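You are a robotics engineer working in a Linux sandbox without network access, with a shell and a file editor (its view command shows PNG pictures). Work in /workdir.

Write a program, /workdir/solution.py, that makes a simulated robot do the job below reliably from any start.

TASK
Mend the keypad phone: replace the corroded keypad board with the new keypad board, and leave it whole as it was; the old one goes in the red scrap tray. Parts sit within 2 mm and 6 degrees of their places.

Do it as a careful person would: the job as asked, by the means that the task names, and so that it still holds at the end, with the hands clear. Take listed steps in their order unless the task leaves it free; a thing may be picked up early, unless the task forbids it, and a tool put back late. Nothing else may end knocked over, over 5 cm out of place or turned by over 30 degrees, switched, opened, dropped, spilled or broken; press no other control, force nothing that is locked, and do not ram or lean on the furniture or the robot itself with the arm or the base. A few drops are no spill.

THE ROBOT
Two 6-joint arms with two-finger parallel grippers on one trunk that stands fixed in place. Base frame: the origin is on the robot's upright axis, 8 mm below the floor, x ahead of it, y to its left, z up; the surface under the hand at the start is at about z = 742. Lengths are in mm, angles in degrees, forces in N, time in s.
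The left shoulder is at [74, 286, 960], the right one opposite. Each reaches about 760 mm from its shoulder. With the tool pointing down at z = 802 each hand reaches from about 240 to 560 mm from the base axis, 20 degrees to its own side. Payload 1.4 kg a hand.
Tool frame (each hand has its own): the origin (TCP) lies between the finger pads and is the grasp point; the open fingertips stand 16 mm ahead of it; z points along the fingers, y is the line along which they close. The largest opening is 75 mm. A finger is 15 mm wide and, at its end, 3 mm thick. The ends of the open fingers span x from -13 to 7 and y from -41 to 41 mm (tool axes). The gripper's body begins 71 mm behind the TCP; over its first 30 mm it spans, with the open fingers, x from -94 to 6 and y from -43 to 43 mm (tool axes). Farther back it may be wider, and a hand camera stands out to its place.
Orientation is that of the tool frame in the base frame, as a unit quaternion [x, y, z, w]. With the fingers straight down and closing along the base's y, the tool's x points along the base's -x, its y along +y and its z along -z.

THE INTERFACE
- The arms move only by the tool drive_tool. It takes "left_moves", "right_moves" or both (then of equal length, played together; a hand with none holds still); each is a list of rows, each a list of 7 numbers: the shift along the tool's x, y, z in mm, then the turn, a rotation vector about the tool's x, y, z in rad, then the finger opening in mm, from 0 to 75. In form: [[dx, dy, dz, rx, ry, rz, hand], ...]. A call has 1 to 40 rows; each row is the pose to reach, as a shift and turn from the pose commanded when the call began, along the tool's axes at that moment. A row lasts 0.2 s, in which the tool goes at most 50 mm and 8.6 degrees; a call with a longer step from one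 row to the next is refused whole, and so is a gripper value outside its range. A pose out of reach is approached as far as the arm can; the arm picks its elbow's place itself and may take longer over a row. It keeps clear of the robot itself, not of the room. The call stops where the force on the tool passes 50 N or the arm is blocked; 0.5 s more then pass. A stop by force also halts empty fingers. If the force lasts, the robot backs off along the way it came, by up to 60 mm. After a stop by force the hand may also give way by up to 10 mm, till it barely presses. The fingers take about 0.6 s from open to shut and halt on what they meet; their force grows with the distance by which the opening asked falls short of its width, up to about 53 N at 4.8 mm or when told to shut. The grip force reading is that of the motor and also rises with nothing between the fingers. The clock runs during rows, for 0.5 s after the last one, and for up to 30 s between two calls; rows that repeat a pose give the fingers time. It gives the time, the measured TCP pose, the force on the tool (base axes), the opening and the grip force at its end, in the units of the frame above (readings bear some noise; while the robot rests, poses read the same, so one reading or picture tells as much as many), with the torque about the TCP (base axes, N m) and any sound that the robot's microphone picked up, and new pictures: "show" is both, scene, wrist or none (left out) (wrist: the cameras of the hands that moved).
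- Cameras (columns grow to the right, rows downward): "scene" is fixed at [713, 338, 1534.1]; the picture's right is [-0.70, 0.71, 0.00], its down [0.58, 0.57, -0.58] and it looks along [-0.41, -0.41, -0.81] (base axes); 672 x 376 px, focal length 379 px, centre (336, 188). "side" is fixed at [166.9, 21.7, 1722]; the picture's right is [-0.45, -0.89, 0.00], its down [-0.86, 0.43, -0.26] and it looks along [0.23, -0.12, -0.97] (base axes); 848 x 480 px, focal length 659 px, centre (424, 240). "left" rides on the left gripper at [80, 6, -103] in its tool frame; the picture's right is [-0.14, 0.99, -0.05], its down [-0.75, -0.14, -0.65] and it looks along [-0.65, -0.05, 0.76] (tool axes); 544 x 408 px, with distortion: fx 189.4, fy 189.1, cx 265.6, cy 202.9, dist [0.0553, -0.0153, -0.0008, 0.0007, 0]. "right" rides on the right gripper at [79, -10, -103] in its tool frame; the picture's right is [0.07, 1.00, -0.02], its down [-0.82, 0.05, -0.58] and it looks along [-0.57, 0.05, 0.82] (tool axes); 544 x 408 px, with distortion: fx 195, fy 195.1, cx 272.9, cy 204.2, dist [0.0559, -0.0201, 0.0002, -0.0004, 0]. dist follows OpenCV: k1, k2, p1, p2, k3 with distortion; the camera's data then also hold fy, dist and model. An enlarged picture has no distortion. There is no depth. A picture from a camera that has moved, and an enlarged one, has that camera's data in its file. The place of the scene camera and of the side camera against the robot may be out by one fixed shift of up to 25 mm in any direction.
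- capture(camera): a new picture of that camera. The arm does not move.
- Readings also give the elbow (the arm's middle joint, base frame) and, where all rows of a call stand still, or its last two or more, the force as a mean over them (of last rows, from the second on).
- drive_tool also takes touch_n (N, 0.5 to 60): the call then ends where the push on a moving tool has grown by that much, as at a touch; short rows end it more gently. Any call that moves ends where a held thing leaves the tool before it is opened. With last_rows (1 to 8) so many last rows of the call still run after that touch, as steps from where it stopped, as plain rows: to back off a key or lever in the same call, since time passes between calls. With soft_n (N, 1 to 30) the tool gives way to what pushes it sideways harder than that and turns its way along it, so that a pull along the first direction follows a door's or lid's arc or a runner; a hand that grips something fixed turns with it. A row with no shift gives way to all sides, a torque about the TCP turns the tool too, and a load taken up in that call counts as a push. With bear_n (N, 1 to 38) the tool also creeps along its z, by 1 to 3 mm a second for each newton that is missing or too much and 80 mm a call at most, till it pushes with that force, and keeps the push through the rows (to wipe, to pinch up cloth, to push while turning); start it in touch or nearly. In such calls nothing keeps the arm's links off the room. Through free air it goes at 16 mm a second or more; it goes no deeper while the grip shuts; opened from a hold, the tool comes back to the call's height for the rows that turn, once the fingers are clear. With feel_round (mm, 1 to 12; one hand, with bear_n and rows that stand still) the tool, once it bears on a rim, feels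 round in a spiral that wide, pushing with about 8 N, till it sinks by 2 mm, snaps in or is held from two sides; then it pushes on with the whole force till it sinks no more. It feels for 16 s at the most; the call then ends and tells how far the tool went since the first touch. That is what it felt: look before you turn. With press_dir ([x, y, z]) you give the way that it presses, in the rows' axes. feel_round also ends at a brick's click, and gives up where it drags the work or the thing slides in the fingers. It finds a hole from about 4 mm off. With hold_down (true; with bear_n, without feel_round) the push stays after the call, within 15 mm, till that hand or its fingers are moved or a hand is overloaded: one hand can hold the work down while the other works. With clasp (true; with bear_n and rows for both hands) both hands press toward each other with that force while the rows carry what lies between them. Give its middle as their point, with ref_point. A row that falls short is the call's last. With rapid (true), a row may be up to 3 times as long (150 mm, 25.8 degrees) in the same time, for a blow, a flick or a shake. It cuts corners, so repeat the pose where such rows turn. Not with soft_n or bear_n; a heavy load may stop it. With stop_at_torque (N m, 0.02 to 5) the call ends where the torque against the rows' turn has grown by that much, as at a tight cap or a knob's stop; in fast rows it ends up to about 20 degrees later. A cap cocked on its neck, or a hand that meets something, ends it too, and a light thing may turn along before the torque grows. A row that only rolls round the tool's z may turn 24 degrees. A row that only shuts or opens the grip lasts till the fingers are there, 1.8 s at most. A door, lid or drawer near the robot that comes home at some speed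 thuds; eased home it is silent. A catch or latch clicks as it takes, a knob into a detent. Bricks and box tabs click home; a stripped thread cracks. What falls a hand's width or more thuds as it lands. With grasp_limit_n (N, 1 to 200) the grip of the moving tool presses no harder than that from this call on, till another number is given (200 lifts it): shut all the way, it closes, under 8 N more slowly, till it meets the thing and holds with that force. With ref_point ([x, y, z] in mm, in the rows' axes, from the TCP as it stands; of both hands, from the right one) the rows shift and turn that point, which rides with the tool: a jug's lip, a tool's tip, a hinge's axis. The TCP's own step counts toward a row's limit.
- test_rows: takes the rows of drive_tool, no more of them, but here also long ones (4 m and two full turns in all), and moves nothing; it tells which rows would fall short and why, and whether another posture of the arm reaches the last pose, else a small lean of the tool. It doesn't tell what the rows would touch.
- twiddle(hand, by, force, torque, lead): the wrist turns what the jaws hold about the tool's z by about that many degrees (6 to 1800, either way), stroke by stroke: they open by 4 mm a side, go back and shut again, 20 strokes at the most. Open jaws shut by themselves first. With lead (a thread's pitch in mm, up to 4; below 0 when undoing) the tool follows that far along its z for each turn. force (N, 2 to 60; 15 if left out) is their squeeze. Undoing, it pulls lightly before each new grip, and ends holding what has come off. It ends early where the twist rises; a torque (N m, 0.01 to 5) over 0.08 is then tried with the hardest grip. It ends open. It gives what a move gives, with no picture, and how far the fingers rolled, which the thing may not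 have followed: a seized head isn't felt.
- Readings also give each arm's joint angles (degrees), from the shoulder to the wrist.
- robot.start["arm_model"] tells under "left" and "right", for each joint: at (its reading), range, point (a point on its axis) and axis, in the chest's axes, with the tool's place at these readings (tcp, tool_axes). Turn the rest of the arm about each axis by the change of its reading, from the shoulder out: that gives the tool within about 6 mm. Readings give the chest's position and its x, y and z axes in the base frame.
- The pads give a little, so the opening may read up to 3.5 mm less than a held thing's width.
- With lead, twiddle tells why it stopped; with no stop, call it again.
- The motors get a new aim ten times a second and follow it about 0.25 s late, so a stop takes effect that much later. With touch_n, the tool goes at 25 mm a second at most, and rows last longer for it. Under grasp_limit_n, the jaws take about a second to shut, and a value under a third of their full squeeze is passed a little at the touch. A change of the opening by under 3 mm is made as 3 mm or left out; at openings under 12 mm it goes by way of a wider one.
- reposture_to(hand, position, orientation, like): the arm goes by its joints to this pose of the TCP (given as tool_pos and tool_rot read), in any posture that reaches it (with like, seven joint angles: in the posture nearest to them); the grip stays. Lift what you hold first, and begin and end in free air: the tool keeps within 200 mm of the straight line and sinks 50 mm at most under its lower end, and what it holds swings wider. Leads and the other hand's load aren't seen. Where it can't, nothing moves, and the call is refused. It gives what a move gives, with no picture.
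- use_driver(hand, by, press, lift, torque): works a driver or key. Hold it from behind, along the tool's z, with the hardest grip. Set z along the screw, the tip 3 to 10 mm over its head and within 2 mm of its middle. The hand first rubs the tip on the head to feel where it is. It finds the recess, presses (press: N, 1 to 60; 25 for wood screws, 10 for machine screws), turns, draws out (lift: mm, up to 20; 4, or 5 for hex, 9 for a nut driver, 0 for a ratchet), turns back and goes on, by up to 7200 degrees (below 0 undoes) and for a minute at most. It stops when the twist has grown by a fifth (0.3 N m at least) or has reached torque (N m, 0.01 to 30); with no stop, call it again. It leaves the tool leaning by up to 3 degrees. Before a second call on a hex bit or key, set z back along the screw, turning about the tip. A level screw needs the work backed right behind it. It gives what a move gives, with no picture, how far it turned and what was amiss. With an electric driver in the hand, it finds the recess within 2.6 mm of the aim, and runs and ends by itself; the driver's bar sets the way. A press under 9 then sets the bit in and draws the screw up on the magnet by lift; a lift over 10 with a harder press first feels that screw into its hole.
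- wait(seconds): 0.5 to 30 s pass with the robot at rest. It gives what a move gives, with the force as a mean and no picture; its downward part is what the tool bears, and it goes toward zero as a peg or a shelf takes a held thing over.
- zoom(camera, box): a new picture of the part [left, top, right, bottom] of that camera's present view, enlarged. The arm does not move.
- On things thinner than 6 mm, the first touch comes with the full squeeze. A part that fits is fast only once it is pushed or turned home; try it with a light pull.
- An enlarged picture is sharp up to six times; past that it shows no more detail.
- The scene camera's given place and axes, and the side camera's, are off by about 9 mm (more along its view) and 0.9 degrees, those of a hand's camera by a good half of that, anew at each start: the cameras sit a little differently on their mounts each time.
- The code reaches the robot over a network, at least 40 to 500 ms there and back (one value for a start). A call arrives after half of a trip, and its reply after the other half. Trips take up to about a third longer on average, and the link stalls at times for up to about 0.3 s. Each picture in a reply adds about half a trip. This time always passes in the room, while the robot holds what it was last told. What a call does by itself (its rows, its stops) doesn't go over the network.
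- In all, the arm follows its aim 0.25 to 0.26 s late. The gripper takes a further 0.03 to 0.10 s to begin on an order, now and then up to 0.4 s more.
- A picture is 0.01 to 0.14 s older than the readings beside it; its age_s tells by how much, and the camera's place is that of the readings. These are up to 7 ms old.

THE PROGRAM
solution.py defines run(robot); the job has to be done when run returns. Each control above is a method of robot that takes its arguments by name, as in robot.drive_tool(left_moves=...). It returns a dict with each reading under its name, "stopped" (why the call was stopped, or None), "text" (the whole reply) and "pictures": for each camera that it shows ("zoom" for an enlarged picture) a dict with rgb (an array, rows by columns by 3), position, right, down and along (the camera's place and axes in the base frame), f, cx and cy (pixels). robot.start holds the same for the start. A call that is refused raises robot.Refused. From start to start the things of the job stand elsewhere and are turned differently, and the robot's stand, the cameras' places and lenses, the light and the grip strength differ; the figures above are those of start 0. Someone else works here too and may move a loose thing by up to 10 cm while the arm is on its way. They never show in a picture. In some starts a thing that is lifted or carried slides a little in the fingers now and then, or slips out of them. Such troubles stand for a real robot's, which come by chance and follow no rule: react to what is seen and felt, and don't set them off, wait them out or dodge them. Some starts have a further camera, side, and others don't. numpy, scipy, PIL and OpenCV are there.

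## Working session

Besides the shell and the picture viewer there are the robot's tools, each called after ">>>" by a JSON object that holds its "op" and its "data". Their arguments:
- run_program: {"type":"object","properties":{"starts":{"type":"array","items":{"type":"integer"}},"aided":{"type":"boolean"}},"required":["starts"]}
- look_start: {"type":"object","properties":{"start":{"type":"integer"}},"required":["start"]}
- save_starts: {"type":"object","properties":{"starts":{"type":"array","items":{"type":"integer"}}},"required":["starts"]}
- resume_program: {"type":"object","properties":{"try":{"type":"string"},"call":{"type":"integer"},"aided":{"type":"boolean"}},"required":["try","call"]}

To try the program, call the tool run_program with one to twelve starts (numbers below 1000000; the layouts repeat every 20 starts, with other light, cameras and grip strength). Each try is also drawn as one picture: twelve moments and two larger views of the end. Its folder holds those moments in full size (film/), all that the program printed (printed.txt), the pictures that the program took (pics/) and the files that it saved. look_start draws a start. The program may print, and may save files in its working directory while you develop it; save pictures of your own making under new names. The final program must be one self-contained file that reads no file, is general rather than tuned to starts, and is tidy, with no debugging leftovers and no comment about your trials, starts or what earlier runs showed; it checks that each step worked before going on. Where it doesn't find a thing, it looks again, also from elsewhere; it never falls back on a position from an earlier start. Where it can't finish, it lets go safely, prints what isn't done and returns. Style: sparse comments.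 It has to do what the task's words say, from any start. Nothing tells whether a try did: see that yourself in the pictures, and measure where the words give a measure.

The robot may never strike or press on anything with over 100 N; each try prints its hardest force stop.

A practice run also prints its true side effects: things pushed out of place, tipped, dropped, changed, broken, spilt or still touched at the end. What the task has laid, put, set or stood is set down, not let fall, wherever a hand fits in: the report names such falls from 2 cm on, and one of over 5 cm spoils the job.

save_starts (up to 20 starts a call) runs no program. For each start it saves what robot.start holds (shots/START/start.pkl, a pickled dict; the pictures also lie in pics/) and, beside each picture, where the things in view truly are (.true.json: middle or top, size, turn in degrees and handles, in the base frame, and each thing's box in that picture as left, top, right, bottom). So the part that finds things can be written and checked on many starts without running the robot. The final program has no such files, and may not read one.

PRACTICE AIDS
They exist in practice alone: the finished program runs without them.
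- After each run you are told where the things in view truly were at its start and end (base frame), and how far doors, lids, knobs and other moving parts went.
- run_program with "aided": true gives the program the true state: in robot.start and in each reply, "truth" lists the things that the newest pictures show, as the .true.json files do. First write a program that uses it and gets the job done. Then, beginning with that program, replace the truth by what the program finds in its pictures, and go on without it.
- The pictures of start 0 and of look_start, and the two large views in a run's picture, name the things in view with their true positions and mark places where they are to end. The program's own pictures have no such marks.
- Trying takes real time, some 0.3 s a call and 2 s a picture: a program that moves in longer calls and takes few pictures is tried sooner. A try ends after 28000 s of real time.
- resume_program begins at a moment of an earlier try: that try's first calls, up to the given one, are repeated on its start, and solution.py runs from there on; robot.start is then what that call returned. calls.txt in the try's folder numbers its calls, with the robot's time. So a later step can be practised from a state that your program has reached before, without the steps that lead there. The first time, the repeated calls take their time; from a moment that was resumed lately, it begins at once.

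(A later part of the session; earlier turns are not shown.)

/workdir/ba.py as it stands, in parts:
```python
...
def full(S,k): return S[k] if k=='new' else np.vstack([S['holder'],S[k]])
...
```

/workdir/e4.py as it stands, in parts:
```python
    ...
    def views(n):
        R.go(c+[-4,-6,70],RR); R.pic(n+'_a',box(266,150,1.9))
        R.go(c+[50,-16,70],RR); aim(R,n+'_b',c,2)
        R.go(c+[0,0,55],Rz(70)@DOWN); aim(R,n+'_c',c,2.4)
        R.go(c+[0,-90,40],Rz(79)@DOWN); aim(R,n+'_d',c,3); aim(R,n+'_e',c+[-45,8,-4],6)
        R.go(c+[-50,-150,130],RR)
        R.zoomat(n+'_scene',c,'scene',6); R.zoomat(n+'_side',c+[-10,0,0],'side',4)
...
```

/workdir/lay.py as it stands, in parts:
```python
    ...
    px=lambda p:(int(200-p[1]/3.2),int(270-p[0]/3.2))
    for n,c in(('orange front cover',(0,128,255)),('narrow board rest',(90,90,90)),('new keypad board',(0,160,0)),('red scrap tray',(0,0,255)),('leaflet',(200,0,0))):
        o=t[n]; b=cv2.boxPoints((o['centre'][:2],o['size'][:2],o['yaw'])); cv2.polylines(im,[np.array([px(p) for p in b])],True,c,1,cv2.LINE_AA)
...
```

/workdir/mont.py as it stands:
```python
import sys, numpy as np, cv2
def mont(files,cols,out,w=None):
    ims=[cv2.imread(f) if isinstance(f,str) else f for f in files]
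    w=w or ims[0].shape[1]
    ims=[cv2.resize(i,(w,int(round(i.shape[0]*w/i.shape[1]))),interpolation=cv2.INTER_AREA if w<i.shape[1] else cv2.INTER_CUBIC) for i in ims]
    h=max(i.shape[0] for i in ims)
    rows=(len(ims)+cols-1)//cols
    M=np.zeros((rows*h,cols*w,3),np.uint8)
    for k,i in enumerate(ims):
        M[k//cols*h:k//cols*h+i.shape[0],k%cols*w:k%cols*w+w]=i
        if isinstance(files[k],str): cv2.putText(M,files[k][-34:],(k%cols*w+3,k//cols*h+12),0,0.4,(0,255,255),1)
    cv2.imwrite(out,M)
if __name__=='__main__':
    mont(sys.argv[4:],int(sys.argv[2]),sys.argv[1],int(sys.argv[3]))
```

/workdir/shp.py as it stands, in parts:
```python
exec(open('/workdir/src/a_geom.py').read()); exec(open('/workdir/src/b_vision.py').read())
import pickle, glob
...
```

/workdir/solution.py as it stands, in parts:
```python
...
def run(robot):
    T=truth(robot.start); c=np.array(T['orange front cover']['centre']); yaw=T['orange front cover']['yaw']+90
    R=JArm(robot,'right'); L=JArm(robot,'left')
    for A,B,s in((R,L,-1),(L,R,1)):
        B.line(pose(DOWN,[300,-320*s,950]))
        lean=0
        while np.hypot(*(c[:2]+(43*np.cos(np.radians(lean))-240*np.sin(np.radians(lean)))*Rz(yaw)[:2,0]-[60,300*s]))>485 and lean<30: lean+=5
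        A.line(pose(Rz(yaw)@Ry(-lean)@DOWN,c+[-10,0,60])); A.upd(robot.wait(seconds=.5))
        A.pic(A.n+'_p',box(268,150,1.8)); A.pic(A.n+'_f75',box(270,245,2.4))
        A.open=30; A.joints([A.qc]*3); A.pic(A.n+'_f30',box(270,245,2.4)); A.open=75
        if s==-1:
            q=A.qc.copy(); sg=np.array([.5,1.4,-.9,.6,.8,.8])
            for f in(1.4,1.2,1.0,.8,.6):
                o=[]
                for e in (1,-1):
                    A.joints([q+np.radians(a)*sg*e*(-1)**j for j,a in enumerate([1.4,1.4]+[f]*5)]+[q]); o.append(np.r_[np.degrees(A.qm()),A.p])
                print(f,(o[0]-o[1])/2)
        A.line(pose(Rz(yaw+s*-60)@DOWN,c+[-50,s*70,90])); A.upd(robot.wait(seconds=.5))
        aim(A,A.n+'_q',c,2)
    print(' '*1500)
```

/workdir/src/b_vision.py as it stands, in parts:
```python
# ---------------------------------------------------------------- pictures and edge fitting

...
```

View /workdir/view/a.png

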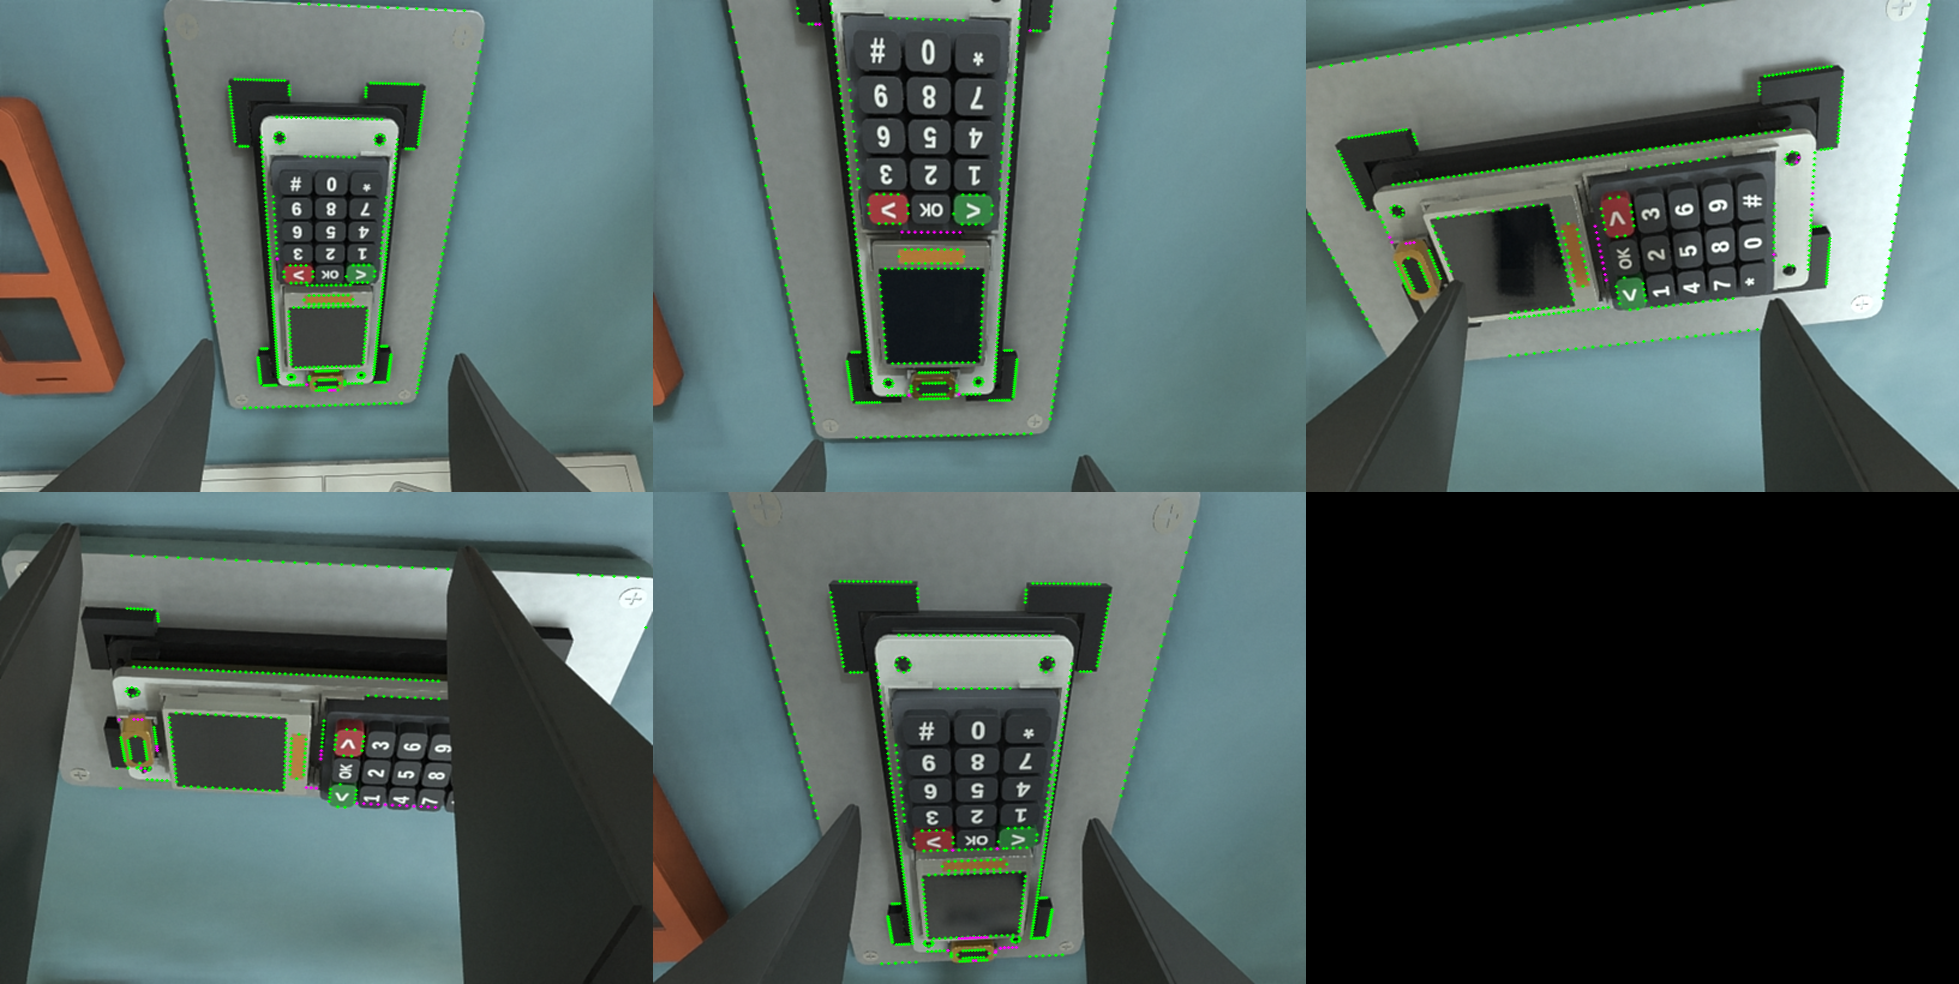

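```bash
cd /workdir && mkdir -p old && cp src/a_geom.py src/b_vision.py old/ && sed -i "s#/workdir/src/#/workdir/old/#g" shp.py && cat > src/a_geom.py <<'EOF'
"""Replace the keypad board of the phone. Lengths are in mm, poses are 4 x 4 matrices."""
from itertools import product

import cv2
import numpy as np
from scipy.optimize import least_squares
from scipy.spatial.transform import Rotation


class Trouble(Exception):
    pass


# ---------------------------------------------------------------- geometry

def pose(p=(0, 0, 0), turn=(0, 0, 0)):
    T = np.eye(4)
    T[:3, :3] = cv2.Rodrigues(np.radians(turn))[0]
    T[:3, 3] = p
    return T


def flat(x=0.0, y=0.0, z=0.0, yaw=0.0):
    return pose((x, y, z), (0, 0, yaw))


def raised(T, by):
    return flat(z=by) @ T


def inv(T):
    out = np.eye(4)
    out[:3, :3] = T[:3, :3].T
    out[:3, 3] = -T[:3, :3].T @ T[:3, 3]
    return out


def apply(T, P):
    return np.asarray(P, float) @ T[:3, :3].T + T[:3, 3]


def scaled(T, factor):
    out = T.copy()
    out[:3, 3] *= factor
    return out


def rotvec(T):
    return Rotation.from_matrix(T[:3, :3]).as_rotvec()


def yaw_of(T):
    return np.degrees(np.arctan2(T[1, 0], T[0, 0]))


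def tilt_of(T):
    return np.degrees(np.arccos(np.clip(T[2, 2], -1, 1)))


def levelled(T):
    return flat(*T[:3, 3], yaw_of(T))


def wrap(angle):
    return (angle + 180) % 360 - 180


def gap(A, B):
    """Shift (mm) and turn (degrees) that lead from A to B, in A's axes."""
    D = inv(A) @ B
    return np.r_[D[:3, 3], np.degrees(rotvec(D))]


def nudged(T, d):
    return T @ pose(d[:3], d[3:])


def apart(A, B):
    return np.linalg.norm(A[:2, 3] - B[:2, 3])


def corners(lo, hi):
    return np.array(list(product(*zip(lo, hi))), float)


def grid(*axes):
    return np.stack(np.meshgrid(*axes), -1).reshape(-1, len(axes))


EOF
cat > src/b_shapes.py <<'EOF'
# ---------------------------------------------------------------- what the things look like
# A shape is a table of edge points: place, tangent, outward normal, height of the wall below, tone.
# A tone weighs log R, G, B so that the inside of the edge scores higher than the outside.
# Sizes are nominal, x points to the display end; the true scale is measured at run time.

DARK = (-1 / 3, -1 / 3, -1 / 3)
PALE = (1, 0, 0)
GREY = (1.4, -0.8, -0.6)
RED = (1, -0.7, -0.3)
ORANGE = (0.8, -0.3, -0.5)
GOLD = (0.7, 0, -0.7)
GREEN = (-0.4, 1.2, -0.8)
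OLIVE = (0.5, 0.7, -1.0)


def line(a, b, z, tone, wall=0.0, step=2.0):
    a, d = np.array(a, float), np.subtract(b, a)
    n = max(1, round(np.linalg.norm(d) / step))
    tx, ty = d / np.linalg.norm(d)
    return [[*(a + d * (i + 0.5) / n), z, tx, ty, 0, ty, -tx, 0, wall, *tone] for i in range(n)]


def rect(x0, x1, y0, y1, z, tone, wall=0.0, r=1.0, step=2.0):
    sides = [((x0 + r, y0), (x1 - r, y0)), ((x1, y0 + r), (x1, y1 - r)),
             ((x1 - r, y1), (x0 + r, y1)), ((x0, y1 - r), (x0, y0 + r))]
    return [row for a, b in sides for row in line(a, b, z, tone, wall, step)]


def disc(x, y, r, z, tone, n):
    turns = np.arange(n) * 2 * np.pi / n
    return [[x + r * c, y + r * s, z, -s, c, 0, c, s, 0, 0, *tone] for c, s in zip(np.cos(turns), np.sin(turns))]


def mirrored(rows):
    return [np.multiply(row, [sx, sy, 1] * 3 + [1] * 4) for row in rows for sx in (1, -1) for sy in (1, -1)]


def holder_shape():
    bracket = [((65, 14), (65, 31)), ((64, 32.15), (47, 32.15)), ((45.85, 31), (45.85, 27.5)), ((60.5, 13), (64, 13))]
    quarter = [row for a, b in bracket for row in line(a, b, 5.1, DARK, 5.1, 1)]
    quarter += line((42, 26), (0, 26), 6, DARK, 6, 3) + line((58.9, 0), (58.9, 11), 6, DARK, 6)
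    return rect(-85.15, 85.15, -50.2, 50.2, 0, GREY, r=6, step=3) + mirrored(quarter)


def cover_shape():
    window = np.negative(ORANGE)
    return (rect(-59, 59, -26, 26, 18.1, ORANGE, 18.1, 7) + rect(-44.15, -2.45, -18, 18, 18.1, window, r=3)
            + rect(7.75, 40.55, -16.2, 16.2, 18.1, window, r=2))


def frame_shape():
    return rect(-56.25, 56.25, -22.35, 22.35, 3.4, PALE, 3.4, 4.5, 1.5) + mirrored(disc(51, 16.4, 1.65, 3.4, DARK, 10))


def keypad_shape():
    return (rect(-22.3, 22.3, -19.25, 19.25, 6.6, DARK, 6.6, 10) + rect(12.4, 19.6, 6.3, 16.9, 9.7, GREEN, r=1.5, step=1)
            + rect(12.4, 19.6, -16.9, -6.3, 9.7, RED, r=1.5, step=1))


def display_shape():
    return rect(-12.9, 18, -15.9, 15.9, 6.1, DARK) + rect(-18.25, -14.35, -9.7, 9.7, 6.1, ORANGE)


def earpiece_shape():
    return rect(-4.15, 4.15, -8.05, 8.05, 6.3, GOLD, 4, 2.5, 0.7) + rect(-2.25, 2.25, -5.8, 5.8, 6.3, np.negative(GOLD), 0, 1.5, 0.7)


def board_shape(tone, pads=False):
    rows = rect(-54.2, 54.2, -21.3, 21.3, 3.2, tone, 3.2, 4)
    for patch in ((7.6, 31, -15.6, 15.6), (34.75, 44.5, 2.9, 12.6), (36.7, 40.6, -13.6, -1.9)):
        rows += rect(*patch, 3.35, np.negative(tone))
    for i, j in product(range(5 * pads), (-1, 0, 1)):
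        rows += disc(-40.63 + 8.7 * i, 11.6 * j, 2.96, 3.35, RED, 4)
    return rows


def tray_shape():
    """Without the far end, so that it fits trays of any length."""
    return [row for a, b in (((-65, -48), (60, -48)), ((60, 48), (-65, 48)), ((-77, 36), (-77, -36)))
            for row in line(a, b, 24, RED, 24)]


def finger_shape(opening):
    outline = np.array([(-40, 1.46, -25.8), (-6, -0.16, 14.1), (7, 0, 15.1), (7, 2.93, 16.2),
                        (7.6, 7.58, -12.2), (7.6, 17.58, -36)]) + (0, opening / 2, 0)
    normals = [(0, -1, 0), (0, -1, 0), (1, 0, 1), (0, 1, 0), (0, 1, 0)]
    rows = [[*(a + (b - a) * (i + 1) / (n + 1)), *((b - a) / np.linalg.norm(b - a)), *normal, 0, *DARK]
            for a, b, normal, n in zip(outline, outline[1:], normals, (16, 8, 6, 14, 10)) for i in range(n)]
    return np.vstack([rows, np.multiply(rows, [1, -1, 1] * 3 + [1] * 4)])


class Thing:
    """Its origin is the middle of its underside. seat: (x, z) of its place in the holder, or on the frame.
    tip: height of the fingertips when it is gripped. entry: how far over its seat it is free of the phone."""

    def __init__(self, name, shape, size, tone=None, seat=(0, 0), tip=0.0, entry=0.0, squeeze=15, riders=()):
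        self.name, self.shape, self.size, self.tone = name, np.array(shape), np.array(size, float), tone
        self.seat, self.tip, self.entry, self.squeeze, self.riders = flat(seat[0], 0, seat[1]), tip, entry, squeeze, riders
        self.lo, self.hi = self.size * (-0.5, -0.5, 0), self.size * (0.5, 0.5, 1)
        self.pose = None

    def with_riders(self):
        return np.vstack([self.shape] + [r.shape + np.r_[r.seat[:3, 3], np.zeros(10)] for r in self.riders])

    def off(self, goal):
        """How far its corners are from where they would be at the goal: sideways and in height."""
        C = corners(self.lo, self.hi)[::2]
        d = apply(inv(goal) @ self.pose, C) - C
        return np.linalg.norm(d[:, :2], axis=1).max(), np.abs(d[:, 2]).max()


EOF
rm src/b_vision.py; cat > src/c_vision.py <<'EOF'
# ---------------------------------------------------------------- pictures

class Picture:
    def __init__(self, data):
        self.rgb = np.ascontiguousarray(data["rgb"])
        self.h, self.w = self.rgb.shape[:2]
        self.f = np.array([data["f"], data.get("fy", data["f"])])
        self.c = np.array([data["cx"], data["cy"]]) - 0.5
        self.dist = data.get("dist")
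        self.pose = pose(data["position"])
        self.pose[:3, :3] = Rotation.from_matrix(np.c_[data["right"], data["down"], data["along"]]).as_matrix()
        self.smooth = cv2.GaussianBlur(self.rgb.astype(np.float32), (0, 0), 0.7)
        self.hidden = np.zeros((self.h, self.w), np.uint8)

    def project(self, P):
        xy = P[..., :2] / np.maximum(P[..., 2:], 1.0)
        if self.dist is not None:
            r2 = np.minimum((xy ** 2).sum(-1, keepdims=True), 3.3)
            xy = xy * (1 + self.dist[0] * r2 + self.dist[1] * r2 ** 2)
        return xy * self.f + self.c

    def sample(self, uv):
        return cv2.remap(self.smooth, uv.astype(np.float32), None, cv2.INTER_LINEAR, borderMode=cv2.BORDER_REPLICATE)

    def shows(self, uv):
        u, v = np.moveaxis(np.round(np.clip(uv, -9, 9999)).astype(int), -1, 0)
        inside = (u > 2) & (v > 2) & (u < self.w - 3) & (v < self.h - 3)
        return inside & (self.hidden[np.clip(v, 0, self.h - 1), np.clip(u, 0, self.w - 1)] == 0)

    def hide(self, P):
        hull = cv2.convexHull(np.clip(self.project(P), -9999, 9999).astype(np.int32))
        cv2.fillConvexPoly(self.hidden, hull, 1)

    def colours(self, P):
        """Log colours at a 2-d array of points in the room, and whether they are in view."""
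        uv = self.project(apply(inv(self.pose), P))
        return np.log(self.sample(uv) + 14), self.shows(uv)


def blobs(pic, thing, table):
    """Poses of the patches on the table that have the thing's tone and size, the likeliest first."""
    cell, x0, y0 = 2.5, 50, -750
    X, Y = np.meshgrid(np.arange(x0, 800, cell), np.arange(y0, -y0, cell))
    colour, seen = pic.colours(np.stack([X, Y, np.full(X.shape, table + 6 + thing.size[2] / 2)], -1))
    if not seen.any():
        return []
    tone = colour @ thing.tone
    found = []
    for level in np.arange(np.percentile(tone[seen], 15), tone[seen].max(), 0.06):
        mask = cv2.morphologyEx(((tone > level) & seen).astype(np.uint8), cv2.MORPH_CLOSE, np.ones((3, 3), np.uint8))
        for contour in cv2.findContours(mask, cv2.RETR_LIST, cv2.CHAIN_APPROX_SIMPLE)[0]:
            (u, v), (a, b), yaw = cv2.minAreaRect(contour)
            ratio = (np.array([max(a, b), min(a, b)]) + 1) * cell / (thing.size[:2] + 0.4 * thing.size[2])
            fill = -cv2.contourArea(contour, True) / (a * b + 1)
            if 0.75 < ratio[0] < 1.25 and 0.7 < ratio[1] < 1.45 and fill > 0.45:
                found.append((np.abs(np.log(ratio)) @ (2, 1) - fill, x0 + u * cell, y0 + v * cell, yaw + 90 * (a < b)))
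    poses = []
    for _, x, y, yaw in sorted(found):
        T = flat(x, y, table + 6, yaw)
        if all(apart(T, other) > 12 for other in poses):
            poses.append(T)
    return poses[:4]


def behind_box(P, T, lo, hi):
    """Which points (camera frame) a box with pose T hides."""
    eye = inv(T)[:3, 3]
    ray = apply(inv(T), P) - eye
    ray[np.abs(ray) < 1e-9] = 1e-9
    a, b = (lo - eye) / ray, (hi - eye) / ray
    enter = np.minimum(a, b).max(1)
    return (enter < np.maximum(a, b).min(1)) & (enter < 1)


class Edges:
    """The edge points of a shape that a picture should show, and where they are found in it."""

    def __init__(self, pic, shape, T, boxes=()):
        eye = inv(T)[:3, 3]
        P = shape[:, 0:3].copy()
        wall_seen = ((eye - P) * shape[:, 6:9]).sum(1) > 0
        P[wall_seen, 2] -= shape[wall_seen, 9]
        C = apply(T, P)
        ok = pic.shows(pic.project(C)) & (C[:, 2] > 20)
        for box in boxes:
            ok &= ~behind_box(C, *box)
        self.pic, self.P, self.rows = pic, P[ok], shape[ok]
        self.uv = pic.project(C[ok])
        along = pic.project(apply(T, self.P + 0.1 * self.rows[:, 3:6])) - self.uv
        outward = pic.project(apply(T, self.P + 0.1 * self.rows[:, 6:9])) - self.uv
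        self.along = along / (np.linalg.norm(along, axis=1, keepdims=True) + 1e-12)
        normal = self.along[:, ::-1] * (1, -1)
        self.normal = normal * np.where((normal * outward).sum(1) < 0, -1, 1)[:, None]

    def profile(self, reach):
        """Along each normal: the offsets, the contrast in the edge's tone, and the plain slope."""
        s = np.arange(-reach - 1.5, reach + 1.51, 0.5)
        uv = self.uv[:, None] + self.normal[:, None] * s[:, None]
        rgb = sum(self.pic.sample(uv + k * self.along[:, None]) for k in (-1.5, 0, 1.5)) / 3
        tone = (np.log(rgb + 14) * self.rows[:, None, 10:13]).sum(-1)
        slope = np.linalg.norm(rgb[:, 1:-5] + rgb[:, 2:-4] - rgb[:, 4:-2] - rgb[:, 5:-1], axis=-1)
        return s[3:-3], tone[:, :-6] - tone[:, 6:], slope

    def match(self, reach):
        s, contrast, slope = self.profile(reach)
        rows = np.arange(len(slope))
        k = (np.sqrt(np.clip(contrast, 0, None)) * np.exp(-0.7 * (s / reach) ** 2)).argmax(1)
        j = np.clip((slope * (np.abs(s - s[k][:, None]) < 1.1)).argmax(1), 1, len(s) - 2)
        a, b, c = slope[rows, j - 1], slope[rows, j], slope[rows, j + 1]
        offset = s[j] + 0.5 * np.clip((a - c) / np.minimum(2 * (a - 2 * b + c), -1e-6), -1, 1)
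        self.target = self.uv + self.normal * offset[:, None]
        self.weight = np.clip((contrast[rows, k] - 0.04) / 0.08, 0, 1) * (k > 0) * (k < len(s) - 1)

    def misfit(self, T):
        return ((self.pic.project(apply(T, self.P)) - self.target) * self.normal).sum(1)

    def jacobian(self, T):
        moved = [self.pic.project(apply(nudged(T, d), self.P)) - self.uv for d in np.eye(6) * 0.01]
        return (np.array(moved) * self.normal).sum(-1).T * 100


def coarse_fit(pic, shape, T, reach, boxes, turning):
    """The best of many shifts and turns of the shape, by the votes of its edge points."""
    e = Edges(pic, shape, T, boxes)
    if len(e.P) < 16:
        return T
    per_mm = pic.f[0] / np.linalg.norm(T[:3, 3])
    s, contrast, _ = e.profile(np.ceil(2.2 * reach * per_mm))
    width = int(reach * per_mm / 6) * 2 + 1
    votes = cv2.blur(cv2.dilate(np.clip(contrast, 0, 0.3).astype(np.float32), np.ones((1, width), np.uint8)), (width, 1))
    eye = inv(T)[:3, 3]
    ways = np.array([[1, 0, 0, 0, 0, 0], [0, 1, 0, 0, 0, 0], [*eye / np.linalg.norm(eye), 0, 0, 0], [0, 0, 0, 0, 0, 0.7 * turning]])
    steps = grid(*[np.linspace(-reach, reach, n) for n in ((13, 13, 3, 7) if turning else (17, 17, 9, 1))]) @ ways
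    k = np.clip(np.rint(2 * (steps @ e.jacobian(T).T - s[0])).astype(int), 0, len(s) - 1)
    score = votes[np.arange(len(e.P)), k].mean(1) - 0.002 * np.linalg.norm(steps, axis=1) / reach
    return nudged(T, steps[score.argmax()])


def fit(pic, shape, T, reach, boxes=(), slack=(10, 10, 10, 5, 5, 8)):
    """The pose of a shape in the camera's frame, and the share of its edge points that agree with it."""
    prior = T
    while reach > 1.5:
        T = coarse_fit(pic, shape, T, reach, boxes, slack[5] > 2)
        reach /= 2.2
    for span, noise in ((7, 2.5), (5, 1.5), (4, 0.9), (3, 0.6), (3, 0.5)):
        e = Edges(pic, shape, T, boxes)
        if len(e.P) < max(16, 0.25 * len(shape)):
            return prior, 0.0
        e.match(span)
        J = e.jacobian(T)
        hold = (3 * noise / np.array(slack, float)) ** 2
        for _ in range(4):
            r = e.misfit(T)
            JW = J.T * (e.weight / (1 + (r / noise) ** 2))
            T = nudged(T, -np.linalg.solve(JW @ J + np.diag(hold), JW @ r + hold * gap(prior, T)))
    good = (np.abs(r) < 1.2) & (e.weight > 0)
    lengthwise = np.abs(e.rows[:, 6]) < 0.7
    return T, min(good[some].sum() / (some.sum() + 2) for some in (lengthwise, ~lengthwise))


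EOF
cat > src/d_hand.py <<'EOF'
# ---------------------------------------------------------------- the arms

DOWN = pose(turn=(0, 180, 0))
FINGERTIP = np.array([7.0, 0, 16])
FINGER_HULL = np.array([(8.5, -1, 17.5), (8.5, 4.5, 17.5), (-7, -1, 17.5), (-7, 4.5, 17.5),
                        (9, -1, -55), (9, 27, -55), (-70, -1, -55), (-70, 27, -55)])
BODY = (-94, -50, -80), (6, 50, -66)
JOINTS = [0, 1, 3, 4, 5, 6]
# Swinging the command to and fro across each joint's friction lets the joint creep to the middle.
SHAKE = np.radians([0.5, 1.4, -0.9, 0.6, 0.8, 0.8])
FADE = np.linspace(1.4, 0.3, 14)


def grasp_pose(tip, lean=0, flip=0):
    """The tool's pose over a thing, with the lowest corner of the fingertips at the height tip."""
    return flat(yaw=flip) @ pose((0.12 * lean - 6, 0, tip), (0, -lean, 0)) @ DOWN @ pose(-FINGERTIP)


class Chain:
    def __init__(self, start, name):
        model, axes, origin = start["arm_model"][name], np.array(start["chest axes"]), np.array(start["chest position"])
        self.q0 = np.radians(model["at"])[JOINTS]
        self.points = np.array(model["point"])[JOINTS] @ axes + origin
        self.axes = np.array(model["axis"])[JOINTS] @ axes
        self.axes /= np.linalg.norm(self.axes, axis=1, keepdims=True)
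        self.tool = pose(np.array(model["tcp"]) @ axes + origin)
        self.tool[:3, :3] = Rotation.from_matrix((np.array(model["tool_axes"]) @ axes).T).as_matrix()
        self.limits = np.array(model["range"], float)[JOINTS]
        self.limits[2, 0] = 32  # the elbow stays bent

    def forward(self, q):
        T, points, axes = np.eye(4), [], []
        for point, axis, angle in zip(self.points, self.axes, np.degrees(q - self.q0)):
            points.append(apply(T, point))
            axes.append(T[:3, :3] @ axis)
            turn = pose(turn=axis * angle)
            turn[:3, 3] = point - turn[:3, :3] @ point
            T = T @ turn
        T = T @ self.tool
        return T, np.hstack([np.cross(axes, T[:3, 3] - points), axes]).T

    def inverse(self, T, q):
        for _ in range(20):
            now, J = self.forward(q)
            step = np.linalg.lstsq(J, np.r_[T[:3, 3] - now[:3, 3], rotvec(T @ inv(now))], rcond=None)[0]
            size = np.abs(step).max()
            q = q + step * 0.5 / max(size, 0.5)
            if size < 1e-4:
                return q
        raise Trouble("a pose is out of reach")

    def bearing(self, T):
        """The direction from the shoulder to the tool, and the tool's heading against it."""
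        x, y = T[:2, 3] - self.points[0, :2]
        direction = np.degrees(np.arctan2(y, x))
        return direction, wrap(yaw_of(T @ DOWN) - direction)


class Hand:
    """aim is the reading at which the arm would settle; offsets turn read joint angles into true ones."""

    def __init__(self, robot, name):
        self.robot, self.name, self.side = robot, name, 1 if name == "left" else -1
        self.chain = Chain(robot.start, name)
        self.q, self.offsets = self.chain.q0, np.zeros(6)
        self.note(robot.start)
        self.aim, self.opening = self.reading, 75
        self.lens = Picture(robot.start["pictures"][name])
        self.eye = inv(self.reading) @ self.lens.pose
        self.held = self.grip = None
        self.scale = 1.0
        self.parked = False

    def note(self, reply):
        self.reading = pose(reply[self.name + "_tool_pos"])
        self.reading[:3, :3] = Rotation.from_quat(reply[self.name + "_tool_rot"]).as_matrix()
        self.q = self.chain.inverse(self.reading, np.radians(reply[self.name + "_joint angles"])[JOINTS])
        self.width = reply[self.name + "_gripper_width"]
        self.heard = str(reply.get("heard") or "")

    @property
    def tool(self):
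        return self.chain.forward(self.q + self.offsets)[0]

    @property
    def camera(self):
        return self.tool @ self.eye

    def anchor(self, tool):
        self.offsets = self.chain.inverse(tool, self.q) - self.q

    def reaches(self, T, margin=6):
        direction, heading = self.chain.bearing(T)
        if abs(heading) > 130:
            return False
        try:
            q = np.degrees(self.chain.inverse(T, np.radians([direction, 25, 100, 55, 90, -heading])) - self.offsets)
        except Trouble:
            return False
        return bool(np.all((q > self.chain.limits[:, 0] + margin) & (q < self.chain.limits[:, 1] - margin)))

    def send(self, poses, **options):
        heard = ""
        for i in range(0, len(poses), 40):
            steps = [inv(self.aim) @ T for T in poses[i:i + 40]]
            rows = [[float(v) for v in (*D[:3, 3], *rotvec(D), self.opening)] for D in steps]
            reply = self.robot.drive_tool(**{self.name + "_moves": rows}, **options)
            self.note(reply)
            self.heard = heard = heard + self.heard
            if reply["stopped"]:
                self.aim = self.reading
                raise Trouble(f"the {self.name} arm stopped: {reply['stopped']}")
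            self.aim = self.aim @ steps[-1]

    def path(self, A, B, step):
        """A straight path that turns the way round that the wrist allows."""
        yaws = [sum(self.chain.bearing(T)) for T in (A, B)]
        first, last = (inv(flat(*T[:3, 3], yaw)) @ T for T, yaw in zip((A, B), yaws))
        tilt, shift = gap(first, last), B[:3, 3] - A[:3, 3]
        n = int(max(np.linalg.norm(shift) / step, (abs(yaws[1] - yaws[0]) + np.linalg.norm(tilt)) / min(step, 5))) + 1
        ease = [t * t * (3 - 2 * t) for t in np.arange(1, n + 1) / n]
        return [flat(*(A[:3, 3] + t * shift), yaws[0] + t * (yaws[1] - yaws[0])) @ nudged(first, t * tilt) for t in ease]

    def go(self, *targets, step=25, settle=False, shake=False, touching=False):
        """Moves the tool through true poses. Returns how far it stays above its aim."""
        q = self.chain.inverse(self.aim, self.q) + self.offsets
        joints = []
        for A, B in zip((self.chain.forward(q)[0], *targets), targets):
            for T in self.path(A, B, step):
                q = self.chain.inverse(T, q)
                joints.append(q - self.offsets)
        swing = [FADE[0] * shake] * len(joints)
        if settle or shake:
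            swing += [*FADE, 0]
            joints += joints[-1:] * (len(FADE) + 1)
        self.parked = False
        self.send([self.chain.forward(q + SHAKE * a * (-1) ** i)[0] for i, (q, a) in enumerate(zip(joints[::-1], swing[::-1]))][::-1])
        short = self.reading[2, 3] - self.aim[2, 3]
        if (settle or shake) and not touching:
            self.aim = nudged(self.aim, 0.5 * gap(self.aim, self.reading))
        return short

    def fingers(self, opening, **options):
        self.opening = min(opening, 75)
        self.send([self.aim] * 2, **options)

    def masked(self, pic):
        pic.pose = self.camera
        for side in (1, -1):
            pic.hide(apply(inv(self.eye), (FINGER_HULL + (0, self.width / 2, 0)) * (1, side, 1)))
        pic.hide(apply(inv(self.eye), corners(*BODY)))
        return pic

    def wide_view(self):
        pic = self.masked(Picture(self.robot.capture(camera=self.name)["pictures"][self.name]))
        if self.held:
            pic.hide(apply(inv(self.eye) @ self.grip, corners(self.held.lo - 3, self.held.hi + 3)))
        return pic

    def zoom(self, points):
        """An enlarged picture of these points in the room."""
        size = np.array([self.lens.w, self.lens.h])
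        uv = np.clip(self.lens.project(apply(inv(self.camera), points)), 0, size)
        half = size * np.clip((np.ptp(uv, axis=0) / size).max(), 0.18, 1) / 2
        middle = np.clip((uv.min(0) + uv.max(0)) / 2, half, size - half)
        box = [int(round(v)) for v in (*(middle - half), *(middle + half))]
        return Picture(self.robot.zoom(camera=self.name, box=box)["pictures"]["zoom"])

    def calibrate_eye(self):
        """Finds where the camera truly sits from the outline of the open fingers."""
        pic = self.zoom(apply(self.tool, corners((-25, -55, -15), (20, 55, 25))))
        T, quality = fit(pic, finger_shape(self.opening), inv(self.eye), 14, slack=(10, 10, 10, 0.6, 0.6, 0.6))
        if quality > 0.6:
            self.eye = inv(T)
        return quality > 0.6


EOF
cat > src/e_eyes.py <<'EOF'
# ---------------------------------------------------------------- where things are

PLATE = 8        # thickness of the holder's plate
SURE = 0.62      # share of edge points that a fit needs
ROOM = (8, 16)   # free margin round a thing: at its ends, and at its sides for the fingers
LEANS = (0, 5, 10, 15, 20, 25, 30)


class Bench:
    def __init__(self, robot):
        self.robot = robot
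        self.hands = [Hand(robot, "left"), Hand(robot, "right")]
        self.holder = Thing("phone holder", holder_shape(), (170, 100, 0))
        self.cover = Thing("front cover", cover_shape(), (118, 52, 18.1), ORANGE, (0, 6.55), 5, 24, 25)
        riders = [Thing("keypad", keypad_shape(), (44, 38, 6.5), DARK, (-23, 3.4), 3, 8, 6),
                  Thing("display", display_shape(), (39, 35, 6), DARK, (22.4, 3.4), 3, 8, 8),
                  Thing("earpiece", earpiece_shape(), (8, 16, 6), GOLD, (50.1, 3.4), 3, 8, 8)]
        self.frame = Thing("mid frame", frame_shape(), (112, 44, 3.4), GREY, (0, 12.3), -2, 10, 18, riders)
        self.old = Thing("corroded board", board_shape(OLIVE), (108, 42, 3.2), OLIVE, (0, 9), -1.3, 13, 18)
        self.new = Thing("new board", board_shape(GREEN, True), (108, 42, 3.2), GREEN, (0, 9), -1.3, 13, 18)
        self.tray = Thing("scrap tray", tray_shape(), (154, 96, 24), RED)
        self.rest = Thing("board rest", [], (115, 80, 8))
        self.parts = [self.cover, self.frame, self.old, self.new]
        self.table = 740.0  # a rough figure until the holder has been seen
        self.views = []
        self.sightings = []

    def seat(self, part):
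        return self.holder.pose @ scaled(part.seat, self.hands[0].scale)

    # -------- getting about

    def park(self, hand):
        if not hand.parked:
            self.travel(hand, flat(250, 400 * hand.side, self.table + 190) @ DOWN, alone=False)
            hand.parked = True

    def travel(self, hand, target, alone=True, settle=False):
        """Rises, crosses in front of the leaflet that stands behind the phone, and comes down on the target."""
        if alone:
            self.park(next(h for h in self.hands if h is not hand))
        lowest = self.table + 80
        if hand.held:
            lowest = self.table + 40 + (target[2, 3] - (target @ hand.grip)[2, 3])
        ends = [raised(T, max(0, lowest - T[2, 3])) for T in (hand.tool, target)]
        way = []
        if apart(*ends) > 25 or np.abs(gap(*ends)[3:]).max() > 12:
            way = [ends[0], *(self.drawn_back(T) for T in ends if apart(*ends) > 60), ends[1]]
        hand.go(*way, target, step=18 if hand.held else 30, settle=settle)

    def drawn_back(self, T):
        if self.holder.pose is None:
            return T
        ahead = max(0, (inv(self.holder.pose) @ T)[0, 3] - 5)
        return pose(-ahead * self.holder.pose[:3, 0]) @ T

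    def lookout(self, hand, place, height=170):
        """Takes the hand to where it overlooks a place, if it can."""
        if self.holder.pose is None:
            T = flat(270, place[1, 3], self.table + 200)
        else:
            T = self.drawn_back(flat(*place[:2, 3], self.table + height, yaw_of(self.holder.pose)))
        lean = next((lean for lean in LEANS if hand.reaches(T @ grasp_pose(0, lean))), None)
        if lean is not None:
            self.travel(hand, T @ grasp_pose(0, lean))
            hand.note(self.robot.wait(seconds=0.5))
        return lean is not None

    def nearer_first(self, place):
        return sorted(self.hands, key=lambda hand: -hand.side * place[1, 3])

    # -------- looking

    def picture(self, hand, things, margin):
        points = np.vstack([apply(T, corners(thing.lo - (margin, margin, 0), thing.hi + (margin, margin, 0))) for thing, T in things])
        return hand.masked(hand.zoom(points))

    def measure(self, hand, pic, thing, guess, reach, **options):
        def to_camera(T):
            return scaled(inv(hand.camera) @ T, 1 / hand.scale)

        T = to_camera(guess)
        above = [p for p in self.parts if p is not thing and p.pose is not None and (thing is self.holder or p is hand.held)]
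        boxes = [(to_camera(p.pose), p.lo - 1, p.hi + (1, 1, 7 if p.riders else 0)) for p in above]
        if thing.riders:
            T, _ = fit(pic, thing.with_riders(), T, reach, boxes)
            boxes += [(T @ r.seat, r.lo, r.hi) for r in thing.riders]
            reach = 0
        T, quality = fit(pic, thing.shape, T, reach, boxes, **options)
        return hand.camera @ scaled(T, hand.scale), quality

    def track(self, hand, pic, thing, reaches=(4, 14)):
        """Updates the pose of a thing that is near where it was thought to be."""
        for reach in reaches:
            T, quality = self.measure(hand, pic, thing, thing.pose, reach)
            if quality > SURE:
                thing.pose = T
                return True
        return False

    def look(self, hand, thing=None):
        """One picture for what the hand holds, the hand's own place over the holder, and one more thing."""
        if hand.held:
            hand.held.pose = hand.tool @ hand.grip
        at_holder = apart(hand.tool, self.holder.pose) < 60
        subjects = [t for t in (hand.held, self.holder if at_holder else None, thing) if t]
        pic = self.picture(hand, [(t, t.pose) for t in subjects], 5 if at_holder else 14)
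        if hand.held:
            if not self.track(hand, pic, hand.held):
                raise Trouble(f"the {hand.held.name} isn't seen in the hand")
            hand.grip = inv(hand.tool) @ hand.held.pose
        if at_holder:
            self.anchor(hand, pic)
        self.last_picture = pic
        return thing is None or self.track(hand, pic, thing)

    def anchor(self, hand, pic):
        for reach in (4, 12, 25):
            T, quality = self.measure(hand, pic, self.holder, self.holder.pose, reach)
            if quality > SURE:
                hand.anchor(self.holder.pose @ inv(T) @ hand.tool)
                if hand.held:
                    hand.held.pose = hand.tool @ hand.grip
                return
        raise Trouble("the holder isn't seen")

    def spot(self, hand, thing):
        """Looks for a thing in the whole of the hand's view."""
        view = hand.wide_view()
        self.views.append(view)
        for blob in blobs(view, thing, self.table):
            pic = self.picture(hand, [(thing, blob)], 25)
            blob = blob @ flat(yaw=180 * (abs(wrap(yaw_of(blob) - yaw_of(hand.tool @ DOWN))) > 90))
            T, quality = max((self.measure(hand, pic, thing, blob @ flat(yaw=flip), 14) for flip in (0, 180)), key=lambda m: m[1])
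            if thing is self.tray:
                T, quality = raised(blob, -6), 1
            if quality > SURE and tilt_of(T) < 20 and abs(T[2, 3] - self.table - 10) < 45:
                thing.pose = T
                return True
        return False

    def search(self, thing):
        places = [] if thing.pose is None else [thing.pose]
        for camera in ("scene", "side"):
            if camera in self.robot.start["pictures"]:
                places += blobs(Picture(self.robot.capture(camera=camera)["pictures"][camera]), thing, self.table)[:2]
        row = flat(350) if self.holder.pose is None else self.holder.pose
        stations = [row @ flat(x, y) for x in (0, -90) for y in range(-400, 401, 100)]
        for place in places + sorted(stations, key=lambda T: apart(T, (places + [row])[0])):
            hand = next((h for h in self.hands if h.held), self.nearer_first(place)[0])
            if self.lookout(hand, place) and self.spot(hand, thing):
                return hand
        raise Trouble(f"the {thing.name} isn't found")

    def free(self, part, T):
        """Whether the part and the fingers round it would meet only bare table there."""
        half = part.hi[:2] + ROOM
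        points = apply(T, grid(np.linspace(-half[0], half[0], 15), np.linspace(-half[1], half[1], 9), [0]))
        for other in (self.holder, self.tray, self.rest, *self.parts):
            if other is not part and other.pose is not None:
                if np.all(np.abs(apply(inv(other.pose), points)[:, :2]) < other.hi[:2] + ROOM, axis=1).any():
                    return False
        bare = np.zeros(len(points), bool)
        around = apply(self.holder.pose, grid(np.arange(-120, 60, 20), np.arange(-400, 401, 20), [-PLATE]))
        for view in self.views:
            table, seen = view.colours(around[None])
            if seen.sum() > 60:
                colour, shown = view.colours(points[None])
                d = colour[0] - np.median(table[seen], axis=0)
                bare |= shown[0] & (np.ptp(d, axis=1) < 0.2)
        return bare.mean() > 0.95

    # -------- first survey

    def touch_plate(self, hand, lean):
        """The scale of the phone follows from a picture taken with the fingertips on the holder's plate."""
        for depth in (4, 8, 12, 16):
            if hand.go(self.holder.pose @ grasp_pose(-depth, lean), step=8, settle=True, touching=True) > 2.5:
                break
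        self.look(hand)
        tips = apply(inv(self.holder.pose) @ hand.tool, FINGERTIP + [(0, y, 0) for y in (-39, 39)])
        eye = (inv(self.holder.pose) @ hand.camera)[2, 3]
        scale = hand.scale * (eye - tips[:, 2].min()) / eye
        if not 0.88 < scale < 1.12:
            raise Trouble("the holder's plate isn't felt where it is seen")
        hand.scale = scale
        self.anchor(hand, self.last_picture)

    def remember(self, hand):
        self.sightings.append((hand, hand.q, scaled(inv(hand.camera) @ self.holder.pose, 1 / hand.scale)))

    def reconcile(self):
        """The holder's pose and the joint offsets that agree best with all sightings."""
        def misfit(x):
            out = [x[4:] / np.radians(2.5)]
            for hand, q, seen in self.sightings:
                tool = hand.chain.forward(q + x[4:].reshape(2, 6)[self.hands.index(hand)])[0]
                out.append(gap(flat(*x[:4]), tool @ hand.eye @ scaled(seen, hand.scale)) / (2, 2, 2, 0.7, 0.7, 0.7))
            return np.concatenate(out)

        x = least_squares(misfit, np.r_[self.holder.pose[:3, 3], yaw_of(self.holder.pose), np.zeros(12)], x_scale="jac").x
        self.holder.pose, self.table = flat(*x[:4]), x[2] - PLATE
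        self.cover.pose = self.seat(self.cover)
        for hand, offsets in zip(self.hands, x[4:].reshape(2, 6)):
            hand.offsets = offsets

    def survey(self):
        for hand in self.hands:
            self.park(hand)
        self.search(self.cover)
        self.holder.pose = levelled(self.cover.pose) @ inv(self.cover.seat)
        for hand in self.nearer_first(self.holder.pose):
            hand.scale = self.nearer_first(self.holder.pose)[0].scale
            for x, y in ((-20, 130), (-20, 200), (-60, 40), (-60, 280)):
                if self.lookout(hand, self.holder.pose @ flat(x, y * hand.side)) and hand.calibrate_eye() and self.spot(hand, self.cover):
                    break
            else:
                raise Trouble(f"the {hand.name} camera doesn't show the fingers and the phone")
            self.holder.pose = self.cover.pose @ inv(self.cover.seat)
            self.remember(hand)
            self.reconcile()
            lean = next((a for a in LEANS if all(hand.reaches(self.holder.pose @ grasp_pose(z, a)) for z in (0, 60))), None)
            if lean is not None:
                self.travel(hand, self.holder.pose @ grasp_pose(55, lean), settle=True)
                self.look(hand)
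                self.remember(hand)
                hand.go(self.holder.pose @ grasp_pose(40, lean), settle=True)
                self.touch_plate(hand, lean)
                self.remember(hand)
                hand.go(self.holder.pose @ grasp_pose(55, lean))
                self.reconcile()
        self.views = []
        for thing, hand in zip((self.tray, self.new), self.hands):
            if not (self.lookout(hand, self.holder.pose @ flat(-100, 220 * hand.side)) and self.spot(hand, thing)):
                self.search(thing)
            if self.lookout(hand, thing.pose):
                self.spot(hand, thing)
        self.rest.pose = self.new.pose = levelled(self.new.pose)


EOF
cat > src/f_job.py <<'EOF'
# ---------------------------------------------------------------- the repair

class Repair(Bench):
    def spots(self, part, yaws=(0,)):
        """Free places on the table, the nearest to the holder first."""
        places = sorted(product(range(-140, 21, 20), range(-410, 411, 20)), key=lambda p: np.hypot(1.2 * p[0], p[1]))
        poses = (self.holder.pose @ flat(x, y, -PLATE, yaw) for x, y in places for yaw in yaws)
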